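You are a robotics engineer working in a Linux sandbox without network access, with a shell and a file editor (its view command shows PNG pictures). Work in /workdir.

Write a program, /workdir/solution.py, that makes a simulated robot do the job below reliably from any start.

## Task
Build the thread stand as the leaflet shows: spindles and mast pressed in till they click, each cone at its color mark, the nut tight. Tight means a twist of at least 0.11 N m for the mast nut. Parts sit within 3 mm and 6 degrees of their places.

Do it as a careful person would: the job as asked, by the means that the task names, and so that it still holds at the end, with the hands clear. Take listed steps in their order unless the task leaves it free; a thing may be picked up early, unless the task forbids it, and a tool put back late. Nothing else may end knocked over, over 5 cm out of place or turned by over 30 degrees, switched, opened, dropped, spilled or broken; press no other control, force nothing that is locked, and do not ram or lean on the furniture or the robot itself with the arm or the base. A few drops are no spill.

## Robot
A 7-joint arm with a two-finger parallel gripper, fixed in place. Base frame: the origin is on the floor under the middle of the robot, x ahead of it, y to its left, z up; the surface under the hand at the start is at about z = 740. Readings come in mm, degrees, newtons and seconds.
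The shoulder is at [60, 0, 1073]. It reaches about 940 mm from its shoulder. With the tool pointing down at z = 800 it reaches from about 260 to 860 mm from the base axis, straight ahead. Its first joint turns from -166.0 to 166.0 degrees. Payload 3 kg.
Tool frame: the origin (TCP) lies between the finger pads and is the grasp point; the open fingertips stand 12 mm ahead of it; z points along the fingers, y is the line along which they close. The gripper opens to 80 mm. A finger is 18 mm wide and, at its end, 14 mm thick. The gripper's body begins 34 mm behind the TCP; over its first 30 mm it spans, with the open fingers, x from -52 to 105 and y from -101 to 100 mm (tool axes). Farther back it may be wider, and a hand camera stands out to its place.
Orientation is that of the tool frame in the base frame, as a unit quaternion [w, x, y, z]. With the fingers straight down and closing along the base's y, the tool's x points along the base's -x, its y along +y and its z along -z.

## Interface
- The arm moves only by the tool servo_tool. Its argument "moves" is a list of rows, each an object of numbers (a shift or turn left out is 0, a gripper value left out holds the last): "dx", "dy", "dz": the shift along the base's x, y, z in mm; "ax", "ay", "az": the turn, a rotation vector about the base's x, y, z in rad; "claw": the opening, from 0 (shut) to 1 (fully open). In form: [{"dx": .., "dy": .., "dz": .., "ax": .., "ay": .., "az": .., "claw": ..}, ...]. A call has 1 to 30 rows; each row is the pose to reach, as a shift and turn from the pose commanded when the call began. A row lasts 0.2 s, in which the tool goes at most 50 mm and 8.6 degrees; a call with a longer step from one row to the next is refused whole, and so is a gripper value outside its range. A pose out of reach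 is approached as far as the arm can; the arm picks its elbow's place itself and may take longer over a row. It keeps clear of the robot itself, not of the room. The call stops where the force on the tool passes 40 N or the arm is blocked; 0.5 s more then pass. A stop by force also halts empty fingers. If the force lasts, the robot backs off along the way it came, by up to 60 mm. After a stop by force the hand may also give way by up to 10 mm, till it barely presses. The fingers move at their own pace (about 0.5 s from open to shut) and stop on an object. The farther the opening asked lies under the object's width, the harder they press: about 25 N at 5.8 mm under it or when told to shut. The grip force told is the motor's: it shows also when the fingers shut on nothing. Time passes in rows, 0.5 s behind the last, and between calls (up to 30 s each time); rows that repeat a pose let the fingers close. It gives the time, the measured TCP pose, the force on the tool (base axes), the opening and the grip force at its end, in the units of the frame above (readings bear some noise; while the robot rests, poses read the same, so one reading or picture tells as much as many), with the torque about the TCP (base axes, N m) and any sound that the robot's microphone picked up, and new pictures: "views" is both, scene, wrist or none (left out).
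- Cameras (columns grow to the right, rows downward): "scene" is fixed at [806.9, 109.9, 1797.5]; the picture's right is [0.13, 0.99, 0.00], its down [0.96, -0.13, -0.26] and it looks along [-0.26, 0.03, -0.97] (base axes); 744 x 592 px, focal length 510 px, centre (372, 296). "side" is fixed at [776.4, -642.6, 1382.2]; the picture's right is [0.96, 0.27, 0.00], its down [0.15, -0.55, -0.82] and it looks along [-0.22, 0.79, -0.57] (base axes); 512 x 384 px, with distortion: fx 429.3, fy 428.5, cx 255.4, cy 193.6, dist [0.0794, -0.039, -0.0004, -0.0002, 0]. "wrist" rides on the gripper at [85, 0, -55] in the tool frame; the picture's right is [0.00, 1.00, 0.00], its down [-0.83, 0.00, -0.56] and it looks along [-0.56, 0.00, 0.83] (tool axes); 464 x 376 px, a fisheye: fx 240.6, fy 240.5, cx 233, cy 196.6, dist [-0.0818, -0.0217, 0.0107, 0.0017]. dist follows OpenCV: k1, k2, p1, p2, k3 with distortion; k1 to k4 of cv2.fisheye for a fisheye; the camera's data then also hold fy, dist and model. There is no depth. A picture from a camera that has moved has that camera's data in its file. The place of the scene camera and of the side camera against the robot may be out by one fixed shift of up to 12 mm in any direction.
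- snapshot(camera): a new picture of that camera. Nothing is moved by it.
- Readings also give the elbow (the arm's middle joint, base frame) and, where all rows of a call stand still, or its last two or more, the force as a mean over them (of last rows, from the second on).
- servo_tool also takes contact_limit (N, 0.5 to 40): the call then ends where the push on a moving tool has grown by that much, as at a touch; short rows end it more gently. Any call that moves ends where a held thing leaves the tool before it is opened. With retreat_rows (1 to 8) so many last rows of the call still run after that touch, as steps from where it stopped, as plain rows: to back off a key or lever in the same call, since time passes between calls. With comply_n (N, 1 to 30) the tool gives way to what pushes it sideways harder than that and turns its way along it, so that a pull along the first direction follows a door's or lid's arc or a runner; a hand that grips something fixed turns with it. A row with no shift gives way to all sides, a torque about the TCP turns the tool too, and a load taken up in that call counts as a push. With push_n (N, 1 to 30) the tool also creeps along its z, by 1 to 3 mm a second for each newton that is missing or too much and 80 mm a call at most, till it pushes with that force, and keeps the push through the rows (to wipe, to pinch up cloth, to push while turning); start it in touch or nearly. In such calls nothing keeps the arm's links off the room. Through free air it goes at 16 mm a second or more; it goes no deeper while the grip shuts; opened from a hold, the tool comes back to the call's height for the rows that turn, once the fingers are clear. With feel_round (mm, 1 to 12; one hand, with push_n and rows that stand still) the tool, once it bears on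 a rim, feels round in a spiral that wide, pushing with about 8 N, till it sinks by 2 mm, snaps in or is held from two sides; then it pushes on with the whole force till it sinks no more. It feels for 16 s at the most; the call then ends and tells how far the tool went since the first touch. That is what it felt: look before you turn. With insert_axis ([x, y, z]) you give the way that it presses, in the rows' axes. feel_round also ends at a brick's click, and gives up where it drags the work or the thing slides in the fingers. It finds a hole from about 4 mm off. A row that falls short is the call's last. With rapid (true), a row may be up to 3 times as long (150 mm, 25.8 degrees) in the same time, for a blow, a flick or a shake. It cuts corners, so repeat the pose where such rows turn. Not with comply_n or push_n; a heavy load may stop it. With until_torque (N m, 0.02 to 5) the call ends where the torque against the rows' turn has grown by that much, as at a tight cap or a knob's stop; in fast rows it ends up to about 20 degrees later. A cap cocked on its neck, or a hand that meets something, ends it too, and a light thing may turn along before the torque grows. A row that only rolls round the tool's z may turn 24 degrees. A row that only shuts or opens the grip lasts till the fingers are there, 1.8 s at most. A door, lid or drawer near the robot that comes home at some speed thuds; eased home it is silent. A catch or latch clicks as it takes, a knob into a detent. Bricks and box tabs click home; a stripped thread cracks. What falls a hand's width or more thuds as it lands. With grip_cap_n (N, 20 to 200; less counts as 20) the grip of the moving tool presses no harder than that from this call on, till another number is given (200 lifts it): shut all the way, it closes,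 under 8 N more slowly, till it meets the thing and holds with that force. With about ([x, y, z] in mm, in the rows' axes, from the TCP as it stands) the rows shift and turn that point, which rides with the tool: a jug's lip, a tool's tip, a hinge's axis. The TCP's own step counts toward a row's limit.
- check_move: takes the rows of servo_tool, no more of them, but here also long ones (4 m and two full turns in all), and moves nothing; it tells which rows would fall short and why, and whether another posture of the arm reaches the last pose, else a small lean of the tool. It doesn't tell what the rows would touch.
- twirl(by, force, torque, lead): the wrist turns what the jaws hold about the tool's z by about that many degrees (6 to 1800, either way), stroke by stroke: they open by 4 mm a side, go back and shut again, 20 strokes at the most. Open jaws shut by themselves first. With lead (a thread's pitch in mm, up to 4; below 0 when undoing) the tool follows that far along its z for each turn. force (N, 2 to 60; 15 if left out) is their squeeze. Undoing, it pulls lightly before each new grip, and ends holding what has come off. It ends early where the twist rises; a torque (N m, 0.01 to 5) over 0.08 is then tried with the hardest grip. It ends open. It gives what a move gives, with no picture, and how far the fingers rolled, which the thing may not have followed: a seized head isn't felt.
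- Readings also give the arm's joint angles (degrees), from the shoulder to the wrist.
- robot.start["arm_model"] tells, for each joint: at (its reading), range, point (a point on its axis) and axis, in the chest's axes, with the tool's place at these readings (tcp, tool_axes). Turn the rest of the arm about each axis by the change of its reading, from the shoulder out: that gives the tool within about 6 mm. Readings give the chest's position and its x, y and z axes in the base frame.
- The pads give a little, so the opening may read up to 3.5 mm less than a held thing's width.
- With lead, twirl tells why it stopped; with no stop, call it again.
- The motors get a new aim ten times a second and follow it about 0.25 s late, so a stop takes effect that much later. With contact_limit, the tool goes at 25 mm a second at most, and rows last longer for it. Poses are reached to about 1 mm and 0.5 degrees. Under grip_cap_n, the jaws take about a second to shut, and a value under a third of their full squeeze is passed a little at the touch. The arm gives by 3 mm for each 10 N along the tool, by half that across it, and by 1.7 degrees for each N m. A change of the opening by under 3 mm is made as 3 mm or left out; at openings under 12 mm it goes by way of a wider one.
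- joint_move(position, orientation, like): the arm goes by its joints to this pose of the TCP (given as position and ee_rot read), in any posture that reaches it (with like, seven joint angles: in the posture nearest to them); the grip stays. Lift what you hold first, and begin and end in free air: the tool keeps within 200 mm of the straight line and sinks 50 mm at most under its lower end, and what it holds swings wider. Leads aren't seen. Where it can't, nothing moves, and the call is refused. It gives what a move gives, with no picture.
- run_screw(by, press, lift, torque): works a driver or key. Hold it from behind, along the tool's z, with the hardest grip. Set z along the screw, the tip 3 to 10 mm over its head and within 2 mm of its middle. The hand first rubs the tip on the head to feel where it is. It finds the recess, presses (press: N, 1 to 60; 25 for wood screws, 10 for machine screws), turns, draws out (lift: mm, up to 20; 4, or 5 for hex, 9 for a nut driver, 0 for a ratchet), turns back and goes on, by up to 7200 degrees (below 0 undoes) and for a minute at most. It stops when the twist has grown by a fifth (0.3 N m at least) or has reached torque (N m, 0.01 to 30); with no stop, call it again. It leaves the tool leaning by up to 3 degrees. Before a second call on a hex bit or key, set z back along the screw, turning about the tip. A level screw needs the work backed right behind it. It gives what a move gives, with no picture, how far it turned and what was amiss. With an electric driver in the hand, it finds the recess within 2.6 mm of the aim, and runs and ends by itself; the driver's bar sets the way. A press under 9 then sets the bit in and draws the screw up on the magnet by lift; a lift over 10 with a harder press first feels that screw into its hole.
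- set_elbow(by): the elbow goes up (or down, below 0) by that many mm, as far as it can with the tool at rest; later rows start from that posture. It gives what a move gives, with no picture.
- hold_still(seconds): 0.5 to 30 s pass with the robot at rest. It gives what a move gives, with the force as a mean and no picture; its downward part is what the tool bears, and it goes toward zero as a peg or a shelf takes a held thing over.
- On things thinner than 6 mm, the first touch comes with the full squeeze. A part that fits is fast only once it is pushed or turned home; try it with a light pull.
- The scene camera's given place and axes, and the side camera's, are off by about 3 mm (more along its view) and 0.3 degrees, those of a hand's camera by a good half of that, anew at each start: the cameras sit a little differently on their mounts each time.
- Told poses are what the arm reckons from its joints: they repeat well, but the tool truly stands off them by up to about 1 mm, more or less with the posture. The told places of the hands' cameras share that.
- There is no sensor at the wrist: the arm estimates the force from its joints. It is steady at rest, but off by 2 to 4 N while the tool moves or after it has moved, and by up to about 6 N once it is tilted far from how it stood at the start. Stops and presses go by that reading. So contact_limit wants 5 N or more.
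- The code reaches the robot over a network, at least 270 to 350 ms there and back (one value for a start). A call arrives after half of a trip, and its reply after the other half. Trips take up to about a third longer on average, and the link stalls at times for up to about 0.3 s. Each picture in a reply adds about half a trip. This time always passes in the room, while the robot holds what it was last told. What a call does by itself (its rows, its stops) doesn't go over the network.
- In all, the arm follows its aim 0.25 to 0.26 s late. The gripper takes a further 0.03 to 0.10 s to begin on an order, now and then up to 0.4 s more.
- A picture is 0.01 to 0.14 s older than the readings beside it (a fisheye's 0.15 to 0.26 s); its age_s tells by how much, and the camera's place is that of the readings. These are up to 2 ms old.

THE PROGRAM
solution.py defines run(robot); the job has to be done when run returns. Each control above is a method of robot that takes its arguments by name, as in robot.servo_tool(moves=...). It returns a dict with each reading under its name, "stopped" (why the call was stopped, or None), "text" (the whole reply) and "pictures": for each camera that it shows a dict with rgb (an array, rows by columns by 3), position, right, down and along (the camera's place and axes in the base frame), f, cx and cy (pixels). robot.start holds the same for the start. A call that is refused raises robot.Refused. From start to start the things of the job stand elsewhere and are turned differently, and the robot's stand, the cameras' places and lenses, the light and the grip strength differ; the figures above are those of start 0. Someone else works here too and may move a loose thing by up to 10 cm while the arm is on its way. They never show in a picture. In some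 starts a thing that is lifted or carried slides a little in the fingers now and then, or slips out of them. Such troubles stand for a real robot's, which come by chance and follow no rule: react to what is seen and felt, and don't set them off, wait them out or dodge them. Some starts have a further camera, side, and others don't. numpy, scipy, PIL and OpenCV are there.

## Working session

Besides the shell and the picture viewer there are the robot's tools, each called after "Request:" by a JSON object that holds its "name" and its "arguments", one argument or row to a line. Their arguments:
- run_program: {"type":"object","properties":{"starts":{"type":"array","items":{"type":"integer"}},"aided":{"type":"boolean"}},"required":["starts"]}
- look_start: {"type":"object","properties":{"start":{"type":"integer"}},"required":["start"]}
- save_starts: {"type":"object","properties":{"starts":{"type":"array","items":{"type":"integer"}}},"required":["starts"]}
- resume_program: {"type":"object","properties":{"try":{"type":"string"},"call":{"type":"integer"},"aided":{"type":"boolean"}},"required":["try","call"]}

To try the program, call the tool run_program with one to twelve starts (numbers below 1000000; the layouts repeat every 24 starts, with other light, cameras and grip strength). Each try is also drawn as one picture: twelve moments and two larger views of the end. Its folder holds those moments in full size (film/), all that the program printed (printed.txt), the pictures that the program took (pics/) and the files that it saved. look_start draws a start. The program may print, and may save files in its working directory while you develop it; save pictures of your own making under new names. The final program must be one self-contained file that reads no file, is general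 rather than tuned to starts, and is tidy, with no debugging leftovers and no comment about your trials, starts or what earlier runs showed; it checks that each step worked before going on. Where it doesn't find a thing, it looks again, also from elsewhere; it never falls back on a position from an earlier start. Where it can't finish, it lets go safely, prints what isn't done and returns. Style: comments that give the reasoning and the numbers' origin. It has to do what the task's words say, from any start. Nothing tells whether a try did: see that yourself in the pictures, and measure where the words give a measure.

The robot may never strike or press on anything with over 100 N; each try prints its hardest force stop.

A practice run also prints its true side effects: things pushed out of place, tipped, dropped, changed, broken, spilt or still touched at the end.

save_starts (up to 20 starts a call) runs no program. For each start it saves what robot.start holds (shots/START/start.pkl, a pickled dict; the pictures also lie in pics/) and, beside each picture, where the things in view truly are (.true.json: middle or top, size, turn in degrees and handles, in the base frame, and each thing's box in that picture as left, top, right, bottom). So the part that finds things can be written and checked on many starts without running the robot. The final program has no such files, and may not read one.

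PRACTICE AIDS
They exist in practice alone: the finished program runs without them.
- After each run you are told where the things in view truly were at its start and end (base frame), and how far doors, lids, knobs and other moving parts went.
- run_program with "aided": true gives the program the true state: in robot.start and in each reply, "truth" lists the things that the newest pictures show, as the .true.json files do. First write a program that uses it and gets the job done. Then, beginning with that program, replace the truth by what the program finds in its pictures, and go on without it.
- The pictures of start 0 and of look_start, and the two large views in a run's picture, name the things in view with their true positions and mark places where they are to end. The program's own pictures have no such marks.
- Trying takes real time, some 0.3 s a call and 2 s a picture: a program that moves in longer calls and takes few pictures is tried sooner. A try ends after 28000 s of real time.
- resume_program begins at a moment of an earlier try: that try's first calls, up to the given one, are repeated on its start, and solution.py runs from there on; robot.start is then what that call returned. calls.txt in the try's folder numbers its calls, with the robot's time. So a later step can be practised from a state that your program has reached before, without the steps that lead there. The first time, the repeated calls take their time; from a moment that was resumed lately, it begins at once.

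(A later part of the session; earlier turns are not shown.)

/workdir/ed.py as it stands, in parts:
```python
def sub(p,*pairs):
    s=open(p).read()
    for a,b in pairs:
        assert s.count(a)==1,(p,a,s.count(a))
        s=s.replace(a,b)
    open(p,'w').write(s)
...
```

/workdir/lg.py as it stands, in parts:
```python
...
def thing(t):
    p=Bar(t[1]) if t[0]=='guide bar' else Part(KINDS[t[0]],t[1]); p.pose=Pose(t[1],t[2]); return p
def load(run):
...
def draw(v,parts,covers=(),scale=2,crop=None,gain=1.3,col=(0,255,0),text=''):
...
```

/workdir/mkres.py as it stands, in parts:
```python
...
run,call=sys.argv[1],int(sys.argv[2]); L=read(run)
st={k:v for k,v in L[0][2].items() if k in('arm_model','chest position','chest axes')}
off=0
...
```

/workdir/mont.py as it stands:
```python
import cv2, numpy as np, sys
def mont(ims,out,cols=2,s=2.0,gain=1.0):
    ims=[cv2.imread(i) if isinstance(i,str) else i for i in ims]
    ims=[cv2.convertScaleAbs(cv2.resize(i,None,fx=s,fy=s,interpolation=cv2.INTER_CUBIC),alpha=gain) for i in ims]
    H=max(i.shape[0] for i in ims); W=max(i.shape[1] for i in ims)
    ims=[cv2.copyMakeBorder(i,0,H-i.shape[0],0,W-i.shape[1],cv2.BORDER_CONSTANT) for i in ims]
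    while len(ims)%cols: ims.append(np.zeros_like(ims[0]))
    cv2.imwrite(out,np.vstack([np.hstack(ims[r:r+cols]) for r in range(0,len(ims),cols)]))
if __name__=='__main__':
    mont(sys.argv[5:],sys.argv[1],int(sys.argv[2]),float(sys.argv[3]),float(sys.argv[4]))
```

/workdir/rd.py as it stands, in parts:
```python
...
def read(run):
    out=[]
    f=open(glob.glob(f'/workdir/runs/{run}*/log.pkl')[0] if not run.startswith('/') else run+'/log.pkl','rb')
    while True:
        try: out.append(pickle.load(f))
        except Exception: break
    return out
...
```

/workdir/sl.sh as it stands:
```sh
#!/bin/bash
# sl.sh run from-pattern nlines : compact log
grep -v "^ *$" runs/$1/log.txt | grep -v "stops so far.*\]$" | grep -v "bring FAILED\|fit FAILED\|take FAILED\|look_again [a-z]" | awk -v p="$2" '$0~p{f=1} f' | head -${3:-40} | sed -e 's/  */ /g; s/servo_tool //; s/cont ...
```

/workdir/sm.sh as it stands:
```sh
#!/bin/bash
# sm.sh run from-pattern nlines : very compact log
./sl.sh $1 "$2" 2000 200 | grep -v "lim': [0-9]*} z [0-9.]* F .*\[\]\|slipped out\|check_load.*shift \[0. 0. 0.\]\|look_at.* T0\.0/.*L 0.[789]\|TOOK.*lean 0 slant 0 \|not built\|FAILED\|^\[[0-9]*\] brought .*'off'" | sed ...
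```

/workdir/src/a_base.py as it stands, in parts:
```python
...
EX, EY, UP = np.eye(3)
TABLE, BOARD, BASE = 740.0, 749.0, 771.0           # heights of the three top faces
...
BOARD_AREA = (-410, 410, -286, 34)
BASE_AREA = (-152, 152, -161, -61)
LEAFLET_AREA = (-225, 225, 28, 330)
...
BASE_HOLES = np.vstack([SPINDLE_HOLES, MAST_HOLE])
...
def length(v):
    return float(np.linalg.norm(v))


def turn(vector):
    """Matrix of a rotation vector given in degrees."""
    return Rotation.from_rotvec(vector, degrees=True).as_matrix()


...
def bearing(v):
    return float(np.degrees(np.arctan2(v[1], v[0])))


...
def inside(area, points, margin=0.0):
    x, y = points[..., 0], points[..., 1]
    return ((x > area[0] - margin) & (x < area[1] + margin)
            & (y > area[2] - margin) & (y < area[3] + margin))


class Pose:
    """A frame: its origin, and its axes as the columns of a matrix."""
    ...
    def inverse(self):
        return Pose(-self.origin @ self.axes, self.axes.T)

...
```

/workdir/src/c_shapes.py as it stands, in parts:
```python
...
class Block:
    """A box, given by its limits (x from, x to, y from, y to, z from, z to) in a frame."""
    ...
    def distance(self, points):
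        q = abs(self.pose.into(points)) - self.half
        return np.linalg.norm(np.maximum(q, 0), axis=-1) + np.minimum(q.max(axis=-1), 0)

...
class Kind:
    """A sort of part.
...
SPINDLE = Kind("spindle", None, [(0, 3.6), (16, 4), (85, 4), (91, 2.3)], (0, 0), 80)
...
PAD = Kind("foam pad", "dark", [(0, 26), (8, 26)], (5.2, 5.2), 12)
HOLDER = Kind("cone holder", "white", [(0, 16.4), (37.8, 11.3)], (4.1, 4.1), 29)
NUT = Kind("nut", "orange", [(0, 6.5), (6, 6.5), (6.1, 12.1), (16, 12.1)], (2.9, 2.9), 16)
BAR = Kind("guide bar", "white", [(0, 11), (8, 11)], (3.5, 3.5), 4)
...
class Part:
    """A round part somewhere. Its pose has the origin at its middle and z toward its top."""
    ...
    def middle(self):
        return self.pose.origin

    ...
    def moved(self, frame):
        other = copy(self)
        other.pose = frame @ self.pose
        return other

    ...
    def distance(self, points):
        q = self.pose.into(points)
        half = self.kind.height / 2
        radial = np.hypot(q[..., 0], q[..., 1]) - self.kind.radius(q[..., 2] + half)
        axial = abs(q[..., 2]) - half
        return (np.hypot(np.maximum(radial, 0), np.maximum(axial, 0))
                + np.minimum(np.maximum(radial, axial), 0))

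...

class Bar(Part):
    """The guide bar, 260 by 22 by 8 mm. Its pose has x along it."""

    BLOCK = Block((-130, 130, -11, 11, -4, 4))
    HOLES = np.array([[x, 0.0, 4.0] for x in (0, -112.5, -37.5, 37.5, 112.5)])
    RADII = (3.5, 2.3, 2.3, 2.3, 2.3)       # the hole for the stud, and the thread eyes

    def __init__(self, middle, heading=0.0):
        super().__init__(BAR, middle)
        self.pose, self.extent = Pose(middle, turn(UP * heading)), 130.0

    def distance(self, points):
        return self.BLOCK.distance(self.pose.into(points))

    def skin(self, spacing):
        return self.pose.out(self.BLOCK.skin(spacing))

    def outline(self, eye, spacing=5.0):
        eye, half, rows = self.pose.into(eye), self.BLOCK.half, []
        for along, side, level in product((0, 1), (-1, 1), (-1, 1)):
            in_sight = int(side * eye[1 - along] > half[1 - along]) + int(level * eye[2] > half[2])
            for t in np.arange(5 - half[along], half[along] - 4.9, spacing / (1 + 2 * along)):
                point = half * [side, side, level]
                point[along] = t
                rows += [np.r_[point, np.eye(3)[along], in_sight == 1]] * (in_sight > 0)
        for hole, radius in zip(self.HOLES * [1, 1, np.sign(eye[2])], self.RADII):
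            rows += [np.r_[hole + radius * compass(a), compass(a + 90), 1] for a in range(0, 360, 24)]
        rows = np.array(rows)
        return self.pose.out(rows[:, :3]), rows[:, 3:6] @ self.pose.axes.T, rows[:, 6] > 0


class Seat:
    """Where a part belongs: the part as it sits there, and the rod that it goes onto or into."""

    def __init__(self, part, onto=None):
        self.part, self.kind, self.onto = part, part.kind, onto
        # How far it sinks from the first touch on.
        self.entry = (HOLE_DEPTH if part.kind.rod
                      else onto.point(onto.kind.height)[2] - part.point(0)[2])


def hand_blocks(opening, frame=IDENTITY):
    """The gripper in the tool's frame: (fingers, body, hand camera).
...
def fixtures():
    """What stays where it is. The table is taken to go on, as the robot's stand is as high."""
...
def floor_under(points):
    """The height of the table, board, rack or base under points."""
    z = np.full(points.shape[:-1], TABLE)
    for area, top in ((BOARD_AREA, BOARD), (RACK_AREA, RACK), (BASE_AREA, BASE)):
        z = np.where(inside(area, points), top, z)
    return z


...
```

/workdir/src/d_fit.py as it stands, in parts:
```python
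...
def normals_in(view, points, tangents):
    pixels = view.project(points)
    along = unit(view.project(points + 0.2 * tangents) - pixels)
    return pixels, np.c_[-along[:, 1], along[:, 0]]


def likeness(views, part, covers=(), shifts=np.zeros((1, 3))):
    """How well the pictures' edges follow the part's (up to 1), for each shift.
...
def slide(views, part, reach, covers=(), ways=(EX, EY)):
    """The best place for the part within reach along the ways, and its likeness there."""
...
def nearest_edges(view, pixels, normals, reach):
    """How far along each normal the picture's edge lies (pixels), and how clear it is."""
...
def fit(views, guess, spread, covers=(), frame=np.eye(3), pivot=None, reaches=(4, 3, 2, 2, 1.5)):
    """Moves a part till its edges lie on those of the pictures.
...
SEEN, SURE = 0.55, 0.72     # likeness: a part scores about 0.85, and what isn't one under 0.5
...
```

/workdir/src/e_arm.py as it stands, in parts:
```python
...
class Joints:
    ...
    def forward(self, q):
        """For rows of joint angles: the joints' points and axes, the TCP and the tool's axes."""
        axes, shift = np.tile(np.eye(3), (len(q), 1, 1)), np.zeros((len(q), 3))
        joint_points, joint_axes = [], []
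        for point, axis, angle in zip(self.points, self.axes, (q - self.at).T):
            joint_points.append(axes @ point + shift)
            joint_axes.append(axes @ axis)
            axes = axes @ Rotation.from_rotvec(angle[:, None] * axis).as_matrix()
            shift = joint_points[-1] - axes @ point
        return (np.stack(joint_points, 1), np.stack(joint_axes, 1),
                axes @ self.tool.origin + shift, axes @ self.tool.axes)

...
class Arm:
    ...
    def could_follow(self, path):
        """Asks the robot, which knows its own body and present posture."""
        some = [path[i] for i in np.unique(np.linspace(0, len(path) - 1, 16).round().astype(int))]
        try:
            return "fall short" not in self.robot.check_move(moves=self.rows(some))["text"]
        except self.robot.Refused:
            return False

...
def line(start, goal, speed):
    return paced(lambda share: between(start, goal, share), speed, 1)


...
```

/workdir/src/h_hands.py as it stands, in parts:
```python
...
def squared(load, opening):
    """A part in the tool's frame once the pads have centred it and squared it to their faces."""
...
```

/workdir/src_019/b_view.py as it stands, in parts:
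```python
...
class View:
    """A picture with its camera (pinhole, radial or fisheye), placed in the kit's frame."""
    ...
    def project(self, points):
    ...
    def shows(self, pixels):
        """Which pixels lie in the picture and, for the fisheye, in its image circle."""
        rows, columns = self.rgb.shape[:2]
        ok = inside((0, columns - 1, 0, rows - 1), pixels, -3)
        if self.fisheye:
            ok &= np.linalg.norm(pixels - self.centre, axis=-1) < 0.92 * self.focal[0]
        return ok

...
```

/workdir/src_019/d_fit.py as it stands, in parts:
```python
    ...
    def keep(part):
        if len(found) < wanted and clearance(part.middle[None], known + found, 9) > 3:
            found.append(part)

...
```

View /workdir/v/a.png

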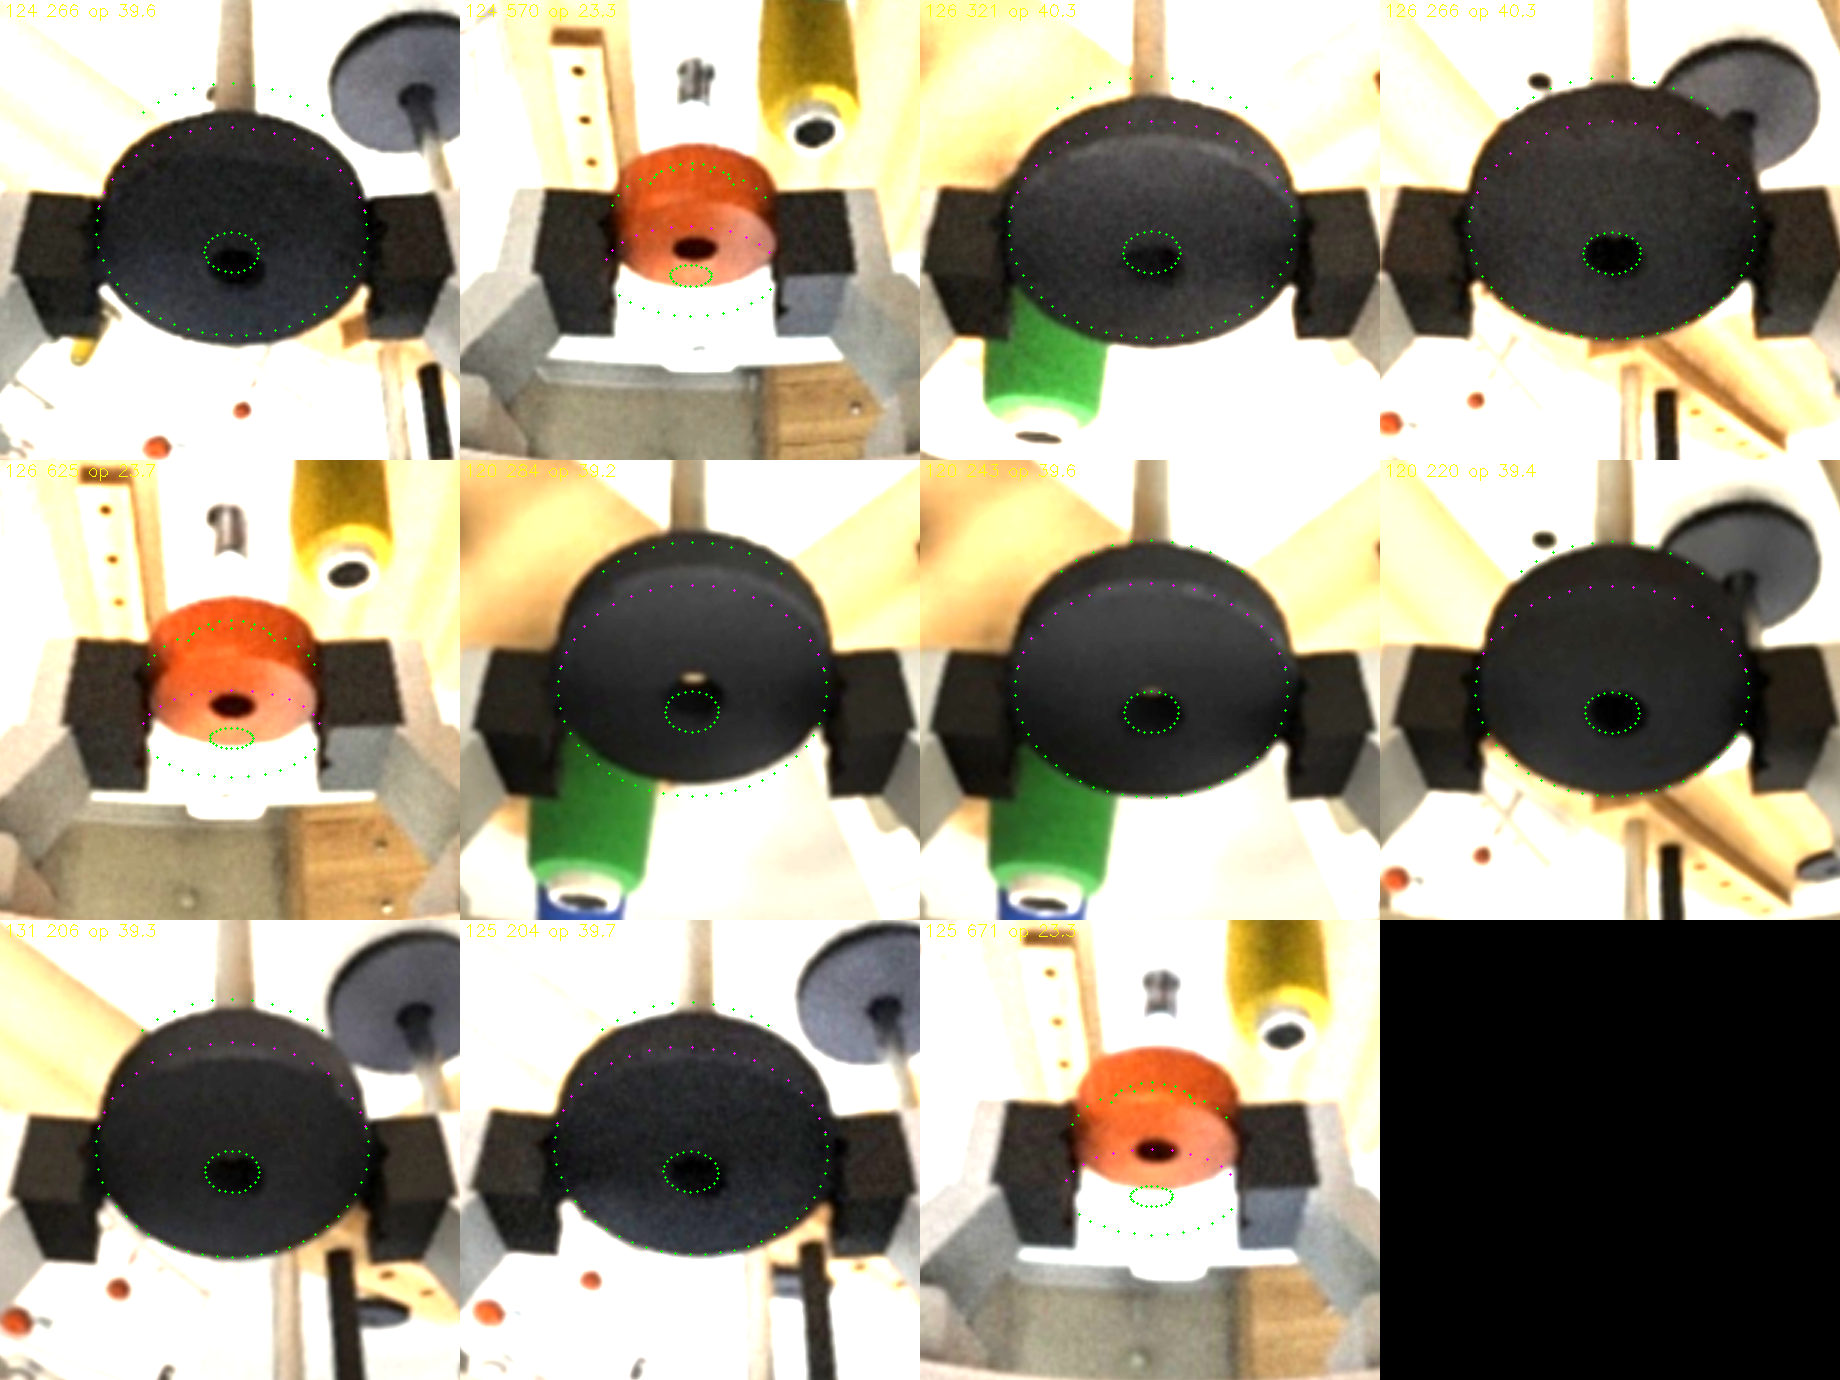

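```bash
cd /workdir && ./sm.sh 020_start120 "^.541" 70 130; echo; ./sl.sh 020_start122 "^.32[0-9]" 40 190
```

```text
[321] check_load holder L 0.6 -> 0.6 shift [-0. 0. -0.] foot [-0. 0. -0.] turn [-0. -0. -0.] 
[322] brought holder ('head 135 lean 10', 'goal z', np.float64(808.6), 'short', 6, 'off', array([0.4, -0.2]))
[323] {'lim': 6} z 814.6 F [-1.3 -0.8 0. ] op 29.0 []
[326] at_seat holder 0.0 L 0.7 
[326] BUILT holder 
[331] look_at holder [-50.6 -332.4 753.2] T93.8/-89 L 0.89 was [0.4 -0.8 1. ] 
[339] {'lim': 7} z 760.4 F [-0.6 0. -0.7] op 45.9 []
[341] TOOK holder head 91 lean 16 slant -80 op 26.9 23.2 load [1.3 -0. 7.9]
[341] brought holder None
[344] {'lim': 5} z 785.2 F [-0.7 -1.7 -0.8] op 26.9 ['stopped in row 8: touch']
[346] SET DOWN holder [-35.9 -244. 767.9] T0.0/0 head -150 lean 58
[346] not built holder 
[407] {} z 828.8 F [0.6 0.7 -0.6] op 0.0 ['out of reach, approached as far as the arm can: row 9 (row 9: joint 6, 7 at its end (1 is at the shoulder)']
[407] make_room FAILED Failed the arm was stopped: out of reach holder [-35.9 -244. 767.9] T0.0/0
[408] {} z 836.5 F [-0.3 -1. -0.8] op 0.0 ['out of reach, approached as far as the arm can: row 2 (row 2: joint 6, 7 at its end (1 is at the shoulder)']
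[469] {} z 834.6 F [0.2 0.5 -0.6] op 0.0 ['out of reach, approached as far as the arm can: row 3 (row 3: joint 6, 7 at its end (1 is at the shoulder)']
[469] make_room FAILED Failed the arm was stopped: out of reach holder [-35.9 -244. 767.9] T0.0/0
[470] {} z 842.1 F [0.5 0.7 -1.1] op 0.0 ['out of reach, approached as far as the arm can: row 2 (row 2: joint 6, 7 at its end (1 is at the shoulder)']
[531] {} z 841.4 F [0. -0.3 -0.6] op 0.0 ['out of reach, approached as far as the arm can: row 3 (row 3: joint 6, 7 at its end (1 is at the shoulder)']
[531] make_room FAILED Failed the arm was stopped: out of reach holder [-35.9 -244. 767.9] T0.0/0
[532] {} z 849.1 F [0.3 1. -1. ] op 0.0 ['out of reach, approached as far as the arm can: row 2 (row 2: joint 6, 7 at its end (1 is at the shoulder)']
[593] {} z 846.7 F [0.8 -1. 0.9] op 0.0 ['out of reach, approached as far as the arm can: row 3 (row 3: joint 6, 7 at its end (1 is at the shoulder)']
[593] make_room FAILED Failed the arm was stopped: out of reach holder [-35.9 -244. 767.9] T0.0/0
[594] {} z 850.8 F [0.5 -1.2 -1.6] op 0.0 ['out of reach, approached as far as the arm can: row 1 (row 1: joint 6, 7 at its end (1 is at the shoulder)']
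[655] {} z 849.3 F [0.7 0.1 0.1] op 0.0 ['out of reach, approached as far as the arm can: row 3 (row 3: joint 6, 7 at its end (1 is at the shoulder)']
[655] make_room FAILED Failed the arm was stopped: out of reach holder [-35.9 -244. 767.9] T0.0/0
[656] {} z 853.1 F [-0.1 -0.2 -1.1] op 0.0 ['out of reach, approached as far as the arm can: row 1 (row 1: joint 6, 7 at its end (1 is at the shoulder)']
[717] {} z 852.1 F [0.3 -0.6 -0.6] op 0.0 ['out of reach, approached as far as the arm can: row 3 (row 3: joint 6, 7 at its end (1 is at the shoulder)']
[717] make_room FAILED Failed the arm was stopped: out of reach holder [-35.9 -244. 767.9] T0.0/0
[718] {} z 855.6 F [0. 0.2 -0.4] op 0.0 ['out of reach, approached as far as the arm can: row 1 (row 1: joint 6, 7 at its end (1 is at the shoulder)']
[779] {} z 854.8 F [0.9 -0.1 -0.7] op 0.0 ['out of reach, approached as far as the arm can: row 2 (row 2: joint 6, 7 at its end (1 is at the shoulder)']
[779] make_room FAILED Failed the arm was stopped: out of reach holder [-35.9 -244. 767.9] T0.0/0
[780] {} z 858.5 F [0.2 -0.9 0. ] op 0.0 ['out of reach, approached as far as the arm can: row 1 (row 1: joint 6, 7 at its end (1 is at the shoulder)']
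[841] {} z 858.6 F [0.2 -0.1 0.3] op 0.0 ['out of reach, approached as far as the arm can: row 2 (row 2: joint 6, 7 at its end (1 is at the shoulder)']
[841] make_room FAILED Failed the arm was stopped: out of reach holder [-35.9 -244. 767.9] T0.0/0
[842] {} z 861.9 F [0.3 -2. 0.3] op 0.0 ['out of reach, approached as far as the arm can: row 1 (row 1: joint 6, 7 at its end (1 is at the shoulder)']
[903] {} z 861.8 F [1.2 -0.9 0.6] op 0.0 ['out of reach, approached as far as the arm can: row 2 (row 2: joint 6, 7 at its end (1 is at the shoulder)']
[903] make_room FAILED Failed the arm was stopped: out of reach holder [-35.9 -244. 767.9] T0.0/0
[904] {} z 865.8 F [-0.4 -1.4 -0.2] op 0.0 ['out of reach, approached as far as the arm can: row 1 (row 1: joint 6, 7 at its end (1 is at the shoulder)']
[965] {} z 864.3 F [1.4 -0.9 -1.4] op 0.0 ['out of reach, approached as far as the arm can: row 2 (row 2: joint 6, 7 at its end (1 is at the shoulder)']
```

```bash
cd /workdir && cat rd.py; cat > /tmp/p.py <<'EOF'
from rd import *
import numpy as np
L=read('020_start122'); n=0
print(L[0][2]['arm_model']['range'])
for name,k,r in L[1:]:
    if name in('state','tag'): continue
    if 'refused' not in r: n+=1
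    if 332<=n<=349 or 407<=n<=412:
        if name=='check_move': print(n,name,r['text'][:420].replace('\n',' | '))
        else: print(n,name,len(k.get('moves',[])),r.get('joint angles'),r.get('elbow'),r.get('stopped'))
EOF
python3 - < /tmp/p.py
```

```text
import pickle, cv2, glob, numpy as np
def read(run):
    out=[]
    f=open(glob.glob(f'/workdir/runs/{run}*/log.pkl')[0] if not run.startswith('/') else run+'/log.pkl','rb')
    while True:
        try: out.append(pickle.load(f))
        except Exception: break
    return out
def decode(r):
    r=dict(r)
    if r.get('pictures'): r['pictures']={k:dict(v,rgb=cv2.imdecode(v['rgb'],1)[...,::-1].copy()) for k,v in r['pictures'].items()}
    return r
def src(): return ''.join(open(f).read() for f in sorted(glob.glob('/workdir/src/*.py')))
[[-164.0, 164.0], [-99.0, 99.0], [-164.0, 164.0], [6.0, 174.0], [-164.0, 164.0], [-33.0, 179.0], [-209.0, 119.0]]
332 check_move every row is in reach
333 check_move every row is in reach
334 servo_tool 7 [8.5, 13.4, 38.0, 155.6, 105.4, -0.2, -105.7] [188.1, 70.1, 1364.9] None
335 snapshot 0 None None None
336 check_move every row is in reach
337 check_move every row is in reach
338 servo_tool 2 [8.9, 13.2, 37.2, 155.5, 106.9, 0.5, -107.9] [186.9, 70.1, 1366.0] None
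339 servo_tool 9 [26.0, 20.9, 17.9, 148.6, 129.2, 3.4, -132.3] [216.1, 103.9, 1340.0] None
340 servo_tool 2 [26.0, 20.8, 17.9, 148.6, 129.1, 3.4, -132.2] [216.1, 103.9, 1340.0] None
341 servo_tool 4 [16.7, 16.2, 28.5, 152.3, 117.3, 1.1, -119.4] [200.1, 83.3, 1355.9] None
342 check_move every row is in reach
343 servo_tool 26 [118.1, 65.3, -42.2, 132.2, 117.6, -19.8, -190.5] [-38.0, 302.0, 1149.0] None
344 servo_tool 8 [117.7, 68.2, -40.9, 130.8, 117.3, -19.1, -188.1] [-39.1, 304.9, 1133.0] stopped in row 8: the force on the tool changed by as much as was asked; the commanded pose now lies on the row's line, as far along as the tool got
345 servo_tool 3 [117.7, 68.2, -40.9, 130.8, 117.3, -19.1, -188.1] [-39.1, 304.9, 1133.0] None
346 servo_tool 5 [117.5, 59.3, -43.1, 135.0, 114.0, -22.3, -190.9] [-30.1, 293.9, 1182.0] None
347 check_move would fall short: row 6, 7, 8, 9, 10, 11, 12, 13, 14 (row 6: joint 6, 7 at its end (1 is at the shoulder); short by 1.0 mm and 6.0 degrees; another posture of the arm reaches the last pose)
348 check_move would fall short: row 10, 11, 12, 13, 14, 15, 16 (row 10: joint 6, 7 at its end (1 is at the shoulder); short by 2.0 mm and 4.0 degrees; another posture of the arm reaches the last pose)
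349 check_move would fall short: row 12, 13 (row 12: joint 6, 7 at its end (1 is at the shoulder); short by 1.0 mm and 8.0 degrees; another posture of the arm reaches the last pose)
407 servo_tool 13 [24.0, 25.9, 33.0, 136.4, 112.6, -32.8, -208.4] [224.9, 122.0, 1327.1] None
408 servo_tool 4 [23.1, 24.3, 33.9, 137.0, 113.7, -32.5, -209.4] [218.9, 118.0, 1333.0] None
409 check_move would fall short: row 3, 4, 5, 6, 7, 8, 9, 10, 11, 12 (row 3: joint 6, 7 at its end (1 is at the shoulder); short by 4.0 mm and 4.0 degrees; another posture of the arm reaches the last pose)
410 check_move would fall short: row 2, 3, 4, 5, 6, 7, 8, 9, 10 (row 2: joint 6, 7 at its end (1 is at the shoulder); short by 4.0 mm and 3.0 degrees; another posture of the arm reaches the last pose)
411 check_move would fall short: row 6, 7, 8, 9, 10, 11 (row 6: joint 6, 7 at its end (1 is at the shoulder); short by 5.0 mm and 7.0 degrees; another posture of the arm reaches the last pose)
412 check_move would fall short: row 9, 10, 11, 12 (row 9: joint 6, 7 at its end (1 is at the shoulder); short by 5.0 mm and 8.0 degrees; another posture of the arm reaches the last pose)
```

```bash
cd /workdir && cat > /tmp/p.py <<'EOF'
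from lg import *
import pickle
ims=[];keep=[]
for r in range(120,132):
    V=load(f'020_start{r}')
    txt=open(f'runs/020_start{r}/log.txt').read().splitlines()
    for l in txt:
        w=l.split()
        if len(w)>3 and w[2] in('check_load','look_at','look_again') and 'FAILED' not in l:
            n=int(w[0][1:]); v=V.get(n)
            if v is None: continue
            keep.append((r,n,w[2],l,dict(picture=v.picture,pose=(v.pose.origin,v.pose.axes),white=v.white,tool=(v.tool.origin,v.tool.axes),opening=v.opening,part=v.part and (v.part.kind.name,v.part.pose.origin,v.part.pose.axes),things=[(t.kind.name,t.pose.origin,t.pose.axes) for t in v.things])))
pickle.dump(keep,open('/tmp/r20.pkl','wb')); print(len(keep))
EOF
OMP_NUM_THREADS=1 python3 - < /tmp/p.py
cat > r20.py <<'EOF'
from lg import *
import pickle
def views(what,kind=None):
    for r,n,w,l,d in pickle.load(open('/tmp/r20.pkl','rb')):
        if w!=what or (kind and kind not in l): continue
        v=View(d['picture']); v.pose=Pose(*d['pose']); v.white=d['white']; v.tool=Pose(*d['tool']); v.opening=d['opening']
        f,b,_=hand_blocks(v.opening,v.tool); v.hand=f+b[:3]; v.part=d['part'] and thing(d['part']); v.things=[thing(t) for t in d['things']]; v.run=r; v.n=n; v.line=l
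        if v.part and v.part.kind is PAD: v.part=squared(v.part.moved(v.tool.inverse()),v.opening).moved(v.tool)
        yield v
EOF
cat > /tmp/p.py <<'EOF'
from r20 import *
vs=[v for v in views('check_load') if v.run==127]
ims=[]
x0,x1,y0,y1=BASE_AREA
for v in [vs[i] for i in (0,3,8,12,14,17)]:
    im=draw(v,[],scale=2,gain=1.1,text=v.n)
    for z,c in ((BASE,(0,200,0)),(BOARD,(255,0,0))):
        pts=np.array([[x,y,z] for x in np.arange(x0,x1+1,8) for y in (y0,y1)]+[[x,y,z] for y in np.arange(y0,y1+1,5) for x in (x0,x1)],float)
        for q in (v.project(pts)+.5)*2-.5: cv2.circle(im,tuple(np.round(q).astype(int).tolist()),1,c,-1)
    ims.append(im[:600])
mont(ims,'v/a.png',2,1)
EOF
OMP_NUM_THREADS=1 python3 - < /tmp/p.py
```

```text
773
```

View /workdir/v/a.png

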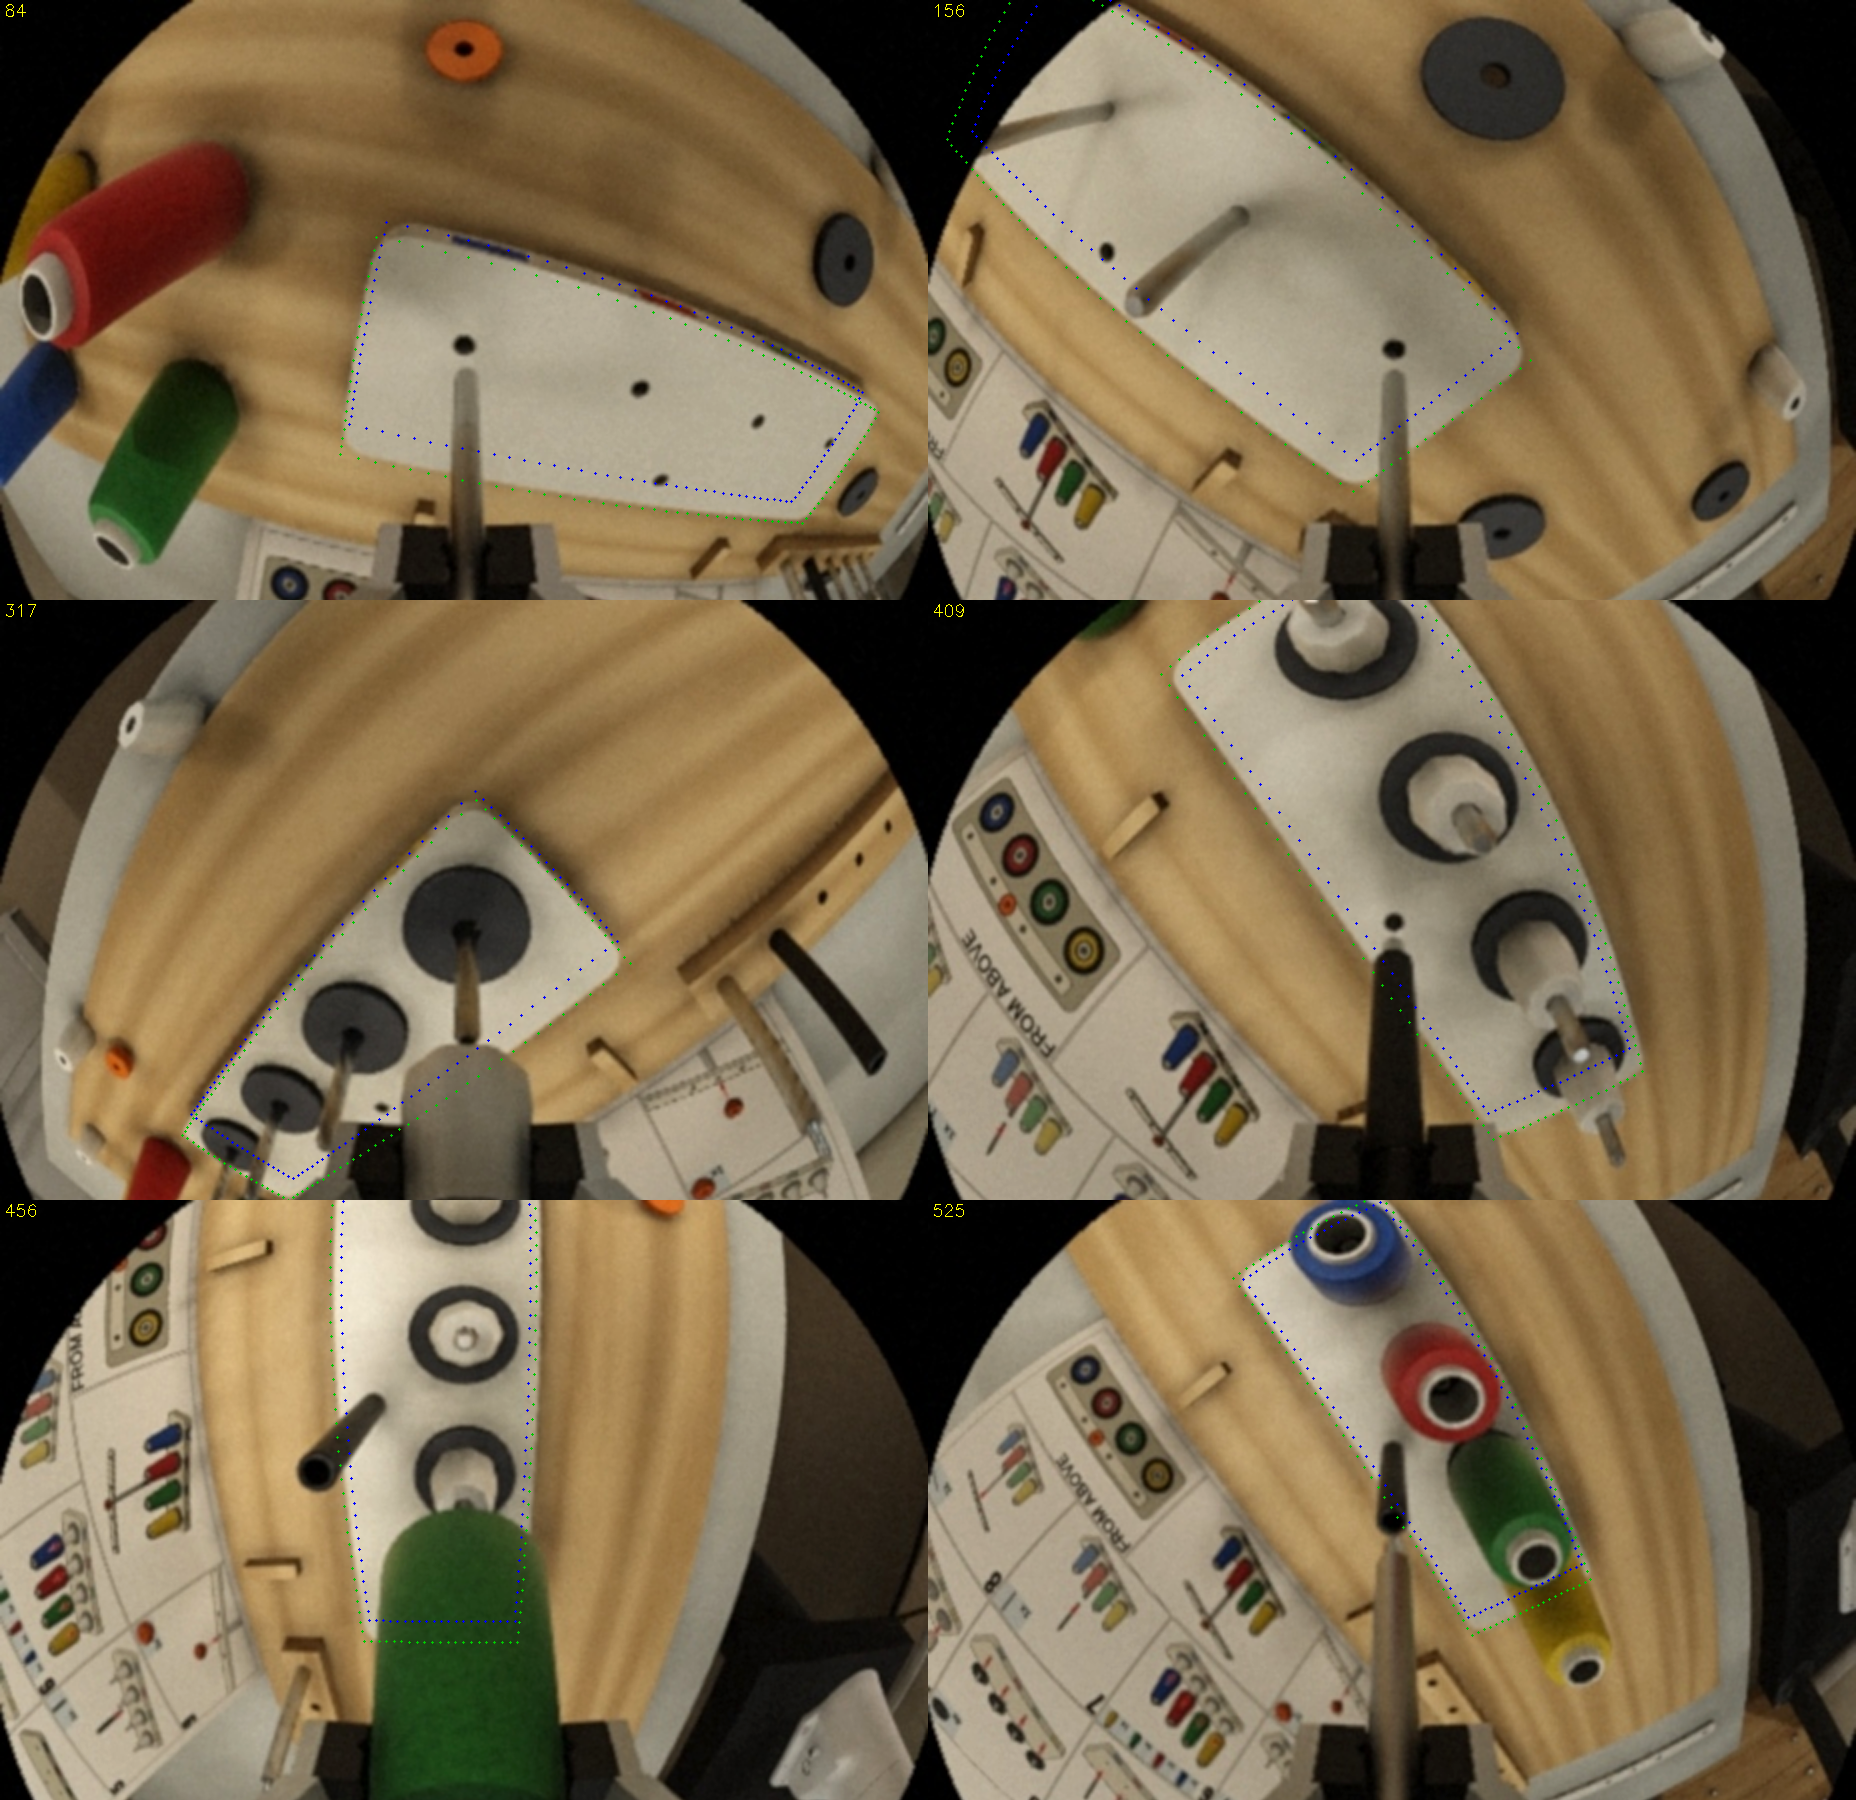

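```bash
cd /workdir && cat > /tmp/p.py <<'EOF'
from r20 import *
np.set_printoptions(precision=2)
x0,x1,y0,y1=BASE_AREA
E={'x0':([x0+1.5,0],1,-EX),'x1':([x1-1.5,0],1,EX),'y0':([0,y0+1],0,-EY),'y1':([0,y1-1],0,EY)}
res={}
for v in views('check_load'):
    if v.run==120 or v.part.kind not in (SPINDLE,PAD,HOLDER): continue
    for k,(c,al,out) in E.items():
        for z in (BASE,BOARD):
            t=np.arange(-135,136,5.) if al==0 else np.arange(-146,-75,4.)
            P=np.tile([c[0],c[1],z],(len(t),1)).astype(float); P[:,al]=t
            eye=v.pose.origin; side=(eye-P[0])@out
            if z==BOARD and side<20: continue
            if abs(side)<20 and side>0: continue
            px,n=normals_in(v,P,np.eye(3)[al]+0*P)
            rays=P[:,None]+(eye-P)[:,None]*np.linspace(.02,.95,40)[:,None]
            ok=v.shows(px)&(np.min([c.distance(rays).min(axis=1) for c in [*v.hand,v.part,*v.things]],axis=0)>2)
            if ok.sum()<8: continue
            miss,clear=nearest_edges(v,px[ok],n[ok],3)
            rate=((v.project(P[ok]+out)-px[ok])*n[ok]).sum(1)
            res.setdefault((k,z,side>0),[]).append((np.median(miss/rate),np.median(clear),side/(eye[2]-z)))
for k in sorted(res):
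    a=np.array(res[k]); print(k,len(a),'off',np.percentile(a[:,0],[10,50,90]),'clear',np.median(a[:,1]).round(2),'slope',np.polyfit(a[:,2],a[:,0],1))
print('nut')
for v in views('look_at','nut'):
    m=np.array(eval(','.join(v.line.split('[')[2].split(']')[0].split()))); 
    out=[]
    for r in (12.1,12.3,12.5,12.7):
        K=Kind('nut','orange',[(0,6.5),(6,6.5),(6.1,r),(16,r)],(2.9,2.9),16)
        p=fit([v],Part(K,[m[0],m[1],757]),(4,4,30,.1,.1,1)); out.append(p.middle[2])
    print(v.run,np.array(out))
EOF
OMP_NUM_THREADS=1 python3 - < /tmp/p.py
```

```text
('x0', 749.0, np.True_) 8 off [-1.26 -0.96 -0.63] clear 0.98 slope [-36.54   3.25]
('x0', 771.0, np.False_) 60 off [1.31 1.73 2.61] clear 0.94 slope [-0.86  1.13]
('x0', 771.0, np.True_) 8 off [1.51 1.74 1.84] clear 0.97 slope [-9.82  2.97]
('x1', 749.0, np.True_) 12 off [-1.54 -0.62  0.85] clear 0.99 slope [11.21 -2.27]
('x1', 771.0, np.False_) 55 off [1.15 1.57 1.89] clear 0.96 slope [0.09 1.62]
('x1', 771.0, np.True_) 12 off [1.5  1.74 1.81] clear 0.98 slope [0.06 1.67]
('y0', 749.0, np.True_) 99 off [-1.52 -0.01  1.02] clear 0.98 slope [-4.21  0.72]
('y0', 771.0, np.False_) 21 off [-1.8  -0.67  0.06] clear 0.08 slope [4.46 0.15]
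('y0', 771.0, np.True_) 99 off [-1.95 -1.27 -0.13] clear 0.09 slope [ 2.11 -1.44]
('y1', 771.0, np.False_) 133 off [-1.11 -0.8  -0.5 ] clear 0.97 slope [-0.15 -0.92]
nut
121 [762.6  760.54 758.49 756.43]
123 [763.91 761.97 759.77 757.91]
124 [763.6  761.64 759.86 757.72]
125 [763.05 761.12 759.25 757.29]
126 [762.98 761.1  759.05 757.2 ]
127 [768.   765.21 762.94 760.  ]
128 [763.21 761.27 759.26 757.12]
129 [763.02 761.05 758.97 756.98]
130 [762.95 761.01 759.26 757.28]
131 [761.98 760.05 758.37 756.34]
```

```bash
cd /workdir && sed -i "s/'y0':(\[0,y0+1\]/'y0':([0,y0-3.5]/; s/^print('nut')/raise SystemExit/" /tmp/p.py && OMP_NUM_THREADS=1 python3 - < /tmp/p.py | grep y0
cat > /tmp/p.py <<'EOF'
from r20 import *
np.set_printoptions(precision=1)
res={}
for v in views('look_at'):
    w=v.line.split(); name=v.line.split('look_at ')[1].split(' [')[0]; K=KINDS[name]
    if ' T0.0/' not in v.line or K.rod or K is BAR: continue
    m=np.array(eval(','.join(v.line.split('[')[2].split(']')[0].split())),float)
    m[2]=floor_under(m)+K.height/2
    p=fit([v],Part(K,m),(4,4,30,.1,.1,1)); res.setdefault(name,[]).append(p.middle[2]-m[2])
for k,a in res.items(): print(k,len(a),np.percentile(a,[0,10,50,90,100]))
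EOF
OMP_NUM_THREADS=1 python3 - < /tmp/p.py
```

```text
('y0', 749.0, np.True_) 95 off [-2.9  -1.8  -1.41] clear 0.97 slope [ 2.56 -2.33]
('y0', 771.0, np.False_) 22 off [-1.54 -1.35 -1.07] clear 0.99 slope [-0.38 -1.4 ]
('y0', 771.0, np.True_) 95 off [-1.4  -1.15  0.01] clear 0.99 slope [-1.56 -0.71]
foam pad 45 [-2.1 -0.6 -0.3  0.2  0.5]
cone holder 38 [-6.3 -2.6  0.8  3.7  7.3]
yellow cone 10 [-0.3  0.1  0.5  1.5  1.5]
green cone 10 [0.5 0.6 1.1 1.6 1.7]
red cone 10 [0.2 0.5 0.6 1.  1.4]
blue cone 10 [0.2 0.4 0.7 1.1 1.8]
nut 3 [ 5.   5.2  6.  10.  11. ]
```

```bash
cd /workdir && cp -r src src_020 && cat ed.py && cat > /tmp/e.py <<'EOF'
from ed import *
sub('src/a_base.py',("BASE_AREA = (-152, 152, -161, -61)","BASE_AREA = (-152, 152, -163, -63)"))
sub('src/c_shapes.py',
("(6.1, 12.1), (16, 12.1)]","(6.1, 12.6), (16, 12.6)]"),
('''class Bar(Part):
    """The guide bar, 260 by 22 by 8 mm. Its pose has x along it."""

    BLOCK = Block((-130, 130, -11, 11, -4, 4))
    HOLES = np.array([[x, 0.0, 4.0] for x in (0, -112.5, -37.5, 37.5, 112.5)])
    RADII = (3.5, 2.3, 2.3, 2.3, 2.3)       # the hole for the stud, and the thread eyes

    def __init__(self, middle, heading=0.0):
        super().__init__(BAR, middle)
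        self.pose, self.extent = Pose(middle, turn(UP * heading)), 130.0
''','''class Slab(Part):
    """A long flat part with rounded corners and with holes. Its pose has x along it."""

    KIND = BLOCK = HOLES = RADII = CORNER = None

    def __init__(self, middle, heading=0.0):
        super().__init__(self.KIND, middle)
        self.pose, self.extent = Pose(middle, turn(UP * heading)), length(self.BLOCK.half)
'''),
('''            for t in np.arange(5 - half[along], half[along] - 4.9, spacing / (1 + 2 * along)):''',
'''            straight = half[along] - self.CORNER
            for t in np.arange(-straight, straight + 0.1, spacing / (1 + 2 * along)):'''),
('''class Seat:''','''class Bar(Slab):
    """The guide bar, with the hole for the stud and four thread eyes."""

    KIND, BLOCK, CORNER = BAR, Block((-130, 130, -11, 11, -4, 4)), 5
    HOLES = np.array([[x, 0.0, 4.0] for x in (0, -112.5, -37.5, 37.5, 112.5)])
    RADII = (3.5, 2.3, 2.3, 2.3, 2.3)


class Base(Slab):
    """The stand's base. It starts with its middle at PLACE, but it lies loose on the board."""

    PLACE = np.array([0.0, -113.0, (BOARD + BASE) / 2])
    KIND = Kind("base", "white", [(0, 50), (22, 50)], (0, 0), None)
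    BLOCK, CORNER = Block((-152.1, 152.1, -50.2, 50.2, -11, 11)), 12
    HOLES, RADII = BASE_HOLES - PLACE, [4.25] * 5


class Seat:'''))
EOF
python3 - < /tmp/e.py
cat > /tmp/p.py <<'EOF'
from r20 import *
import time
np.set_printoptions(precision=1)
res={}; fixed=fixtures()[3:]; t0=time.time(); base120=Base(Base.PLACE)
for v in views('check_load'):
    base=base120 if v.run==120 else Base(Base.PLACE)
    covers=fixed+v.things+[v.part]
    if v.run==120:
        ch=base.pose@Base(Base.PLACE).pose.inverse(); covers=fixed+[t.moved(ch) if inside(BASE_AREA,t.middle) else t for t in v.things]+[v.part]
    before=likeness([v],base,covers)[0]
    guess=slide([v],base,10,covers)[0] if before<SEEN else base
    seen=fit([v],guess,(2,2,.01,.01,.01,1),covers); after=likeness([v],seen,covers)[0]
    ch=seen.pose@base.pose.inverse(); d=ch.out(v.part.middle)-v.part.middle; far=np.linalg.norm(ch.out(BASE_HOLES)-BASE_HOLES,axis=1).max()
    if v.run==120:
        print(v.n,v.part.kind.name,round(before,2),round(after,2),d[:2],round(far,1),(seen.middle-Base.PLACE)[:2],round(bearing(seen.pose.axes[:,0]),1))
        if after>before+.08 and far>1.2: base120=seen
    else:
        res.setdefault(v.part.kind.name.split()[-1],[]).append((before,after-before,length(d),far))
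        if after>before+.06 and far>1.2: print('   !!',v.run,v.n,v.part.kind.name,round(before,2),round(after,2),d[:2],round(far,1))
np.set_printoptions(precision=2)
for k,a in res.items(): a=np.array(a); print(k,len(a),'before',np.percentile(a[:,0],[0,50]),'gain',np.percentile(a[:,1],[50,90,100]),'d',np.percentile(a[:,2],[50,90,100]),'far',np.percentile(a[:,3],[50,90,100]))
print(time.time()-t0)
EOF
OMP_NUM_THREADS=1 python3 - < /tmp/p.py
```

```text
def sub(p,*pairs):
    s=open(p).read()
    for a,b in pairs:
        assert s.count(a)==1,(p,a,s.count(a))
        s=s.replace(a,b)
    open(p,'w').write(s)
def cut(p,a,b,new):
    s=open(p).read(); i=s.index(a); j=s.index(b,i) if b else len(s)
    open(p,'w').write(s[:i]+new+s[j:])
83 spindle 0.74 0.73 [ 0.3 -0.3] 0.5 [ 0.3 -0.3] -0.0
107 spindle 0.9 0.91 [-0.5 -0.6] 0.9 [-0.5 -0.7] 0.1
129 spindle 0.81 0.82 [-0.3  0.1] 0.3 [-0.3  0. ] -0.1
151 spindle 0.95 0.94 [-0.1  0.3] 0.3 [-0. -0.] -0.2
174 foam pad 0.83 0.84 [-0.1  0.2] 0.2 [-0.   0.1] -0.1
197 foam pad 0.88 0.89 [-0.1  0.2] 0.2 [-0.1  0.1] -0.0
220 foam pad 0.93 0.93 [-0.2 -0.2] 0.4 [-0.1 -0.1] -0.2
243 foam pad 0.77 0.77 [ 0.4 -0.3] 0.5 [ 0.4 -0.1] -0.1
246 foam pad 0.76 0.76 [ 0.2 -0.3] 0.4 [ 0.3 -0.2] -0.1
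254 foam pad 0.76 0.77 [ 0.2 -1. ] 1.0 [ 0.3 -0.5] -0.2
284 foam pad 0.77 0.78 [ 0.5 -1.1] 1.2 [ 0.5 -0.5] -0.3
313 foam pad 0.66 0.79 [ 0.6 -3.4] 3.5 [ 0.8 -1.8] -0.8
321 foam pad 0.68 0.68 [-0.2  0.1] 0.3 [ 0.6 -1.7] -0.8
369 foam pad 0.76 0.76 [-0.2  0. ] 0.3 [ 0.6 -1.9] -0.8
397 cone holder 0.77 0.77 [-0. -0.] 1.3 [ 0.8 -2.5] -1.2
421 cone holder 0.87 0.86 [-0.2 -0.4] 1.5 [ 0.7 -2.4] -1.3
445 cone holder 0.92 0.91 [ 0.2 -0.4] 1.5 [ 1.2 -1.7] -1.6
453 cone holder 0.91 0.89 [ 0.  -0.2] 1.8 [ 1.  -1.5] -1.6
481 cone holder 0.93 0.93 [ 0.2 -0.7] 0.9 [ 1.  -2.4] -0.9
550 cone holder 0.77 0.78 [ 0.5 -1.6] 1.7 [ 1.4 -2.7] -1.2
634 lower mast 0.2 0.43 [  5.2 -13.1] 13.6 [  6.1 -13.6] -0.5
637 lower mast 0.47 0.67 [ -1.5 -16.1] 12.2 [  8.7 -21.2] 1.6
659 lower mast 0.79 0.82 [-1.8 -0.7] 2.0 [  6.9 -21.8] 1.6
spindle 46 before [0.07 0.9 ] gain [0.   0.01 0.06] d [0.24 0.45 1.27] far [0.29 0.56 2.36]
pad 46 before [0.63 0.85] gain [-0.    0.01  0.02] d [0.27 0.61 2.63] far [0.35 0.66 3.53]
holder 43 before [0.7  0.88] gain [-0.    0.    0.01] d [0.42 2.64 3.11] far [0.68 3.26 3.82]
mast 20 before [0.57 0.73] gain [0.   0.01 0.01] d [0.28 0.89 1.08] far [0.42 1.09 1.15]
cone 41 before [0.36 0.54] gain [0.   0.02 0.03] d [1.27 3.22 4.2 ] far [1.46 3.48 4.53]
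bar 10 before [0.07 0.08] gain [0.   0.01 0.01] d [1.42 2.56 2.62] far [1.5  2.63 2.76]
nut 17 before [0.11 0.14] gain [0.   0.01 0.04] d [0.5  2.09 3.48] far [0.77 2.41 4.24]
65.88751864433289
```

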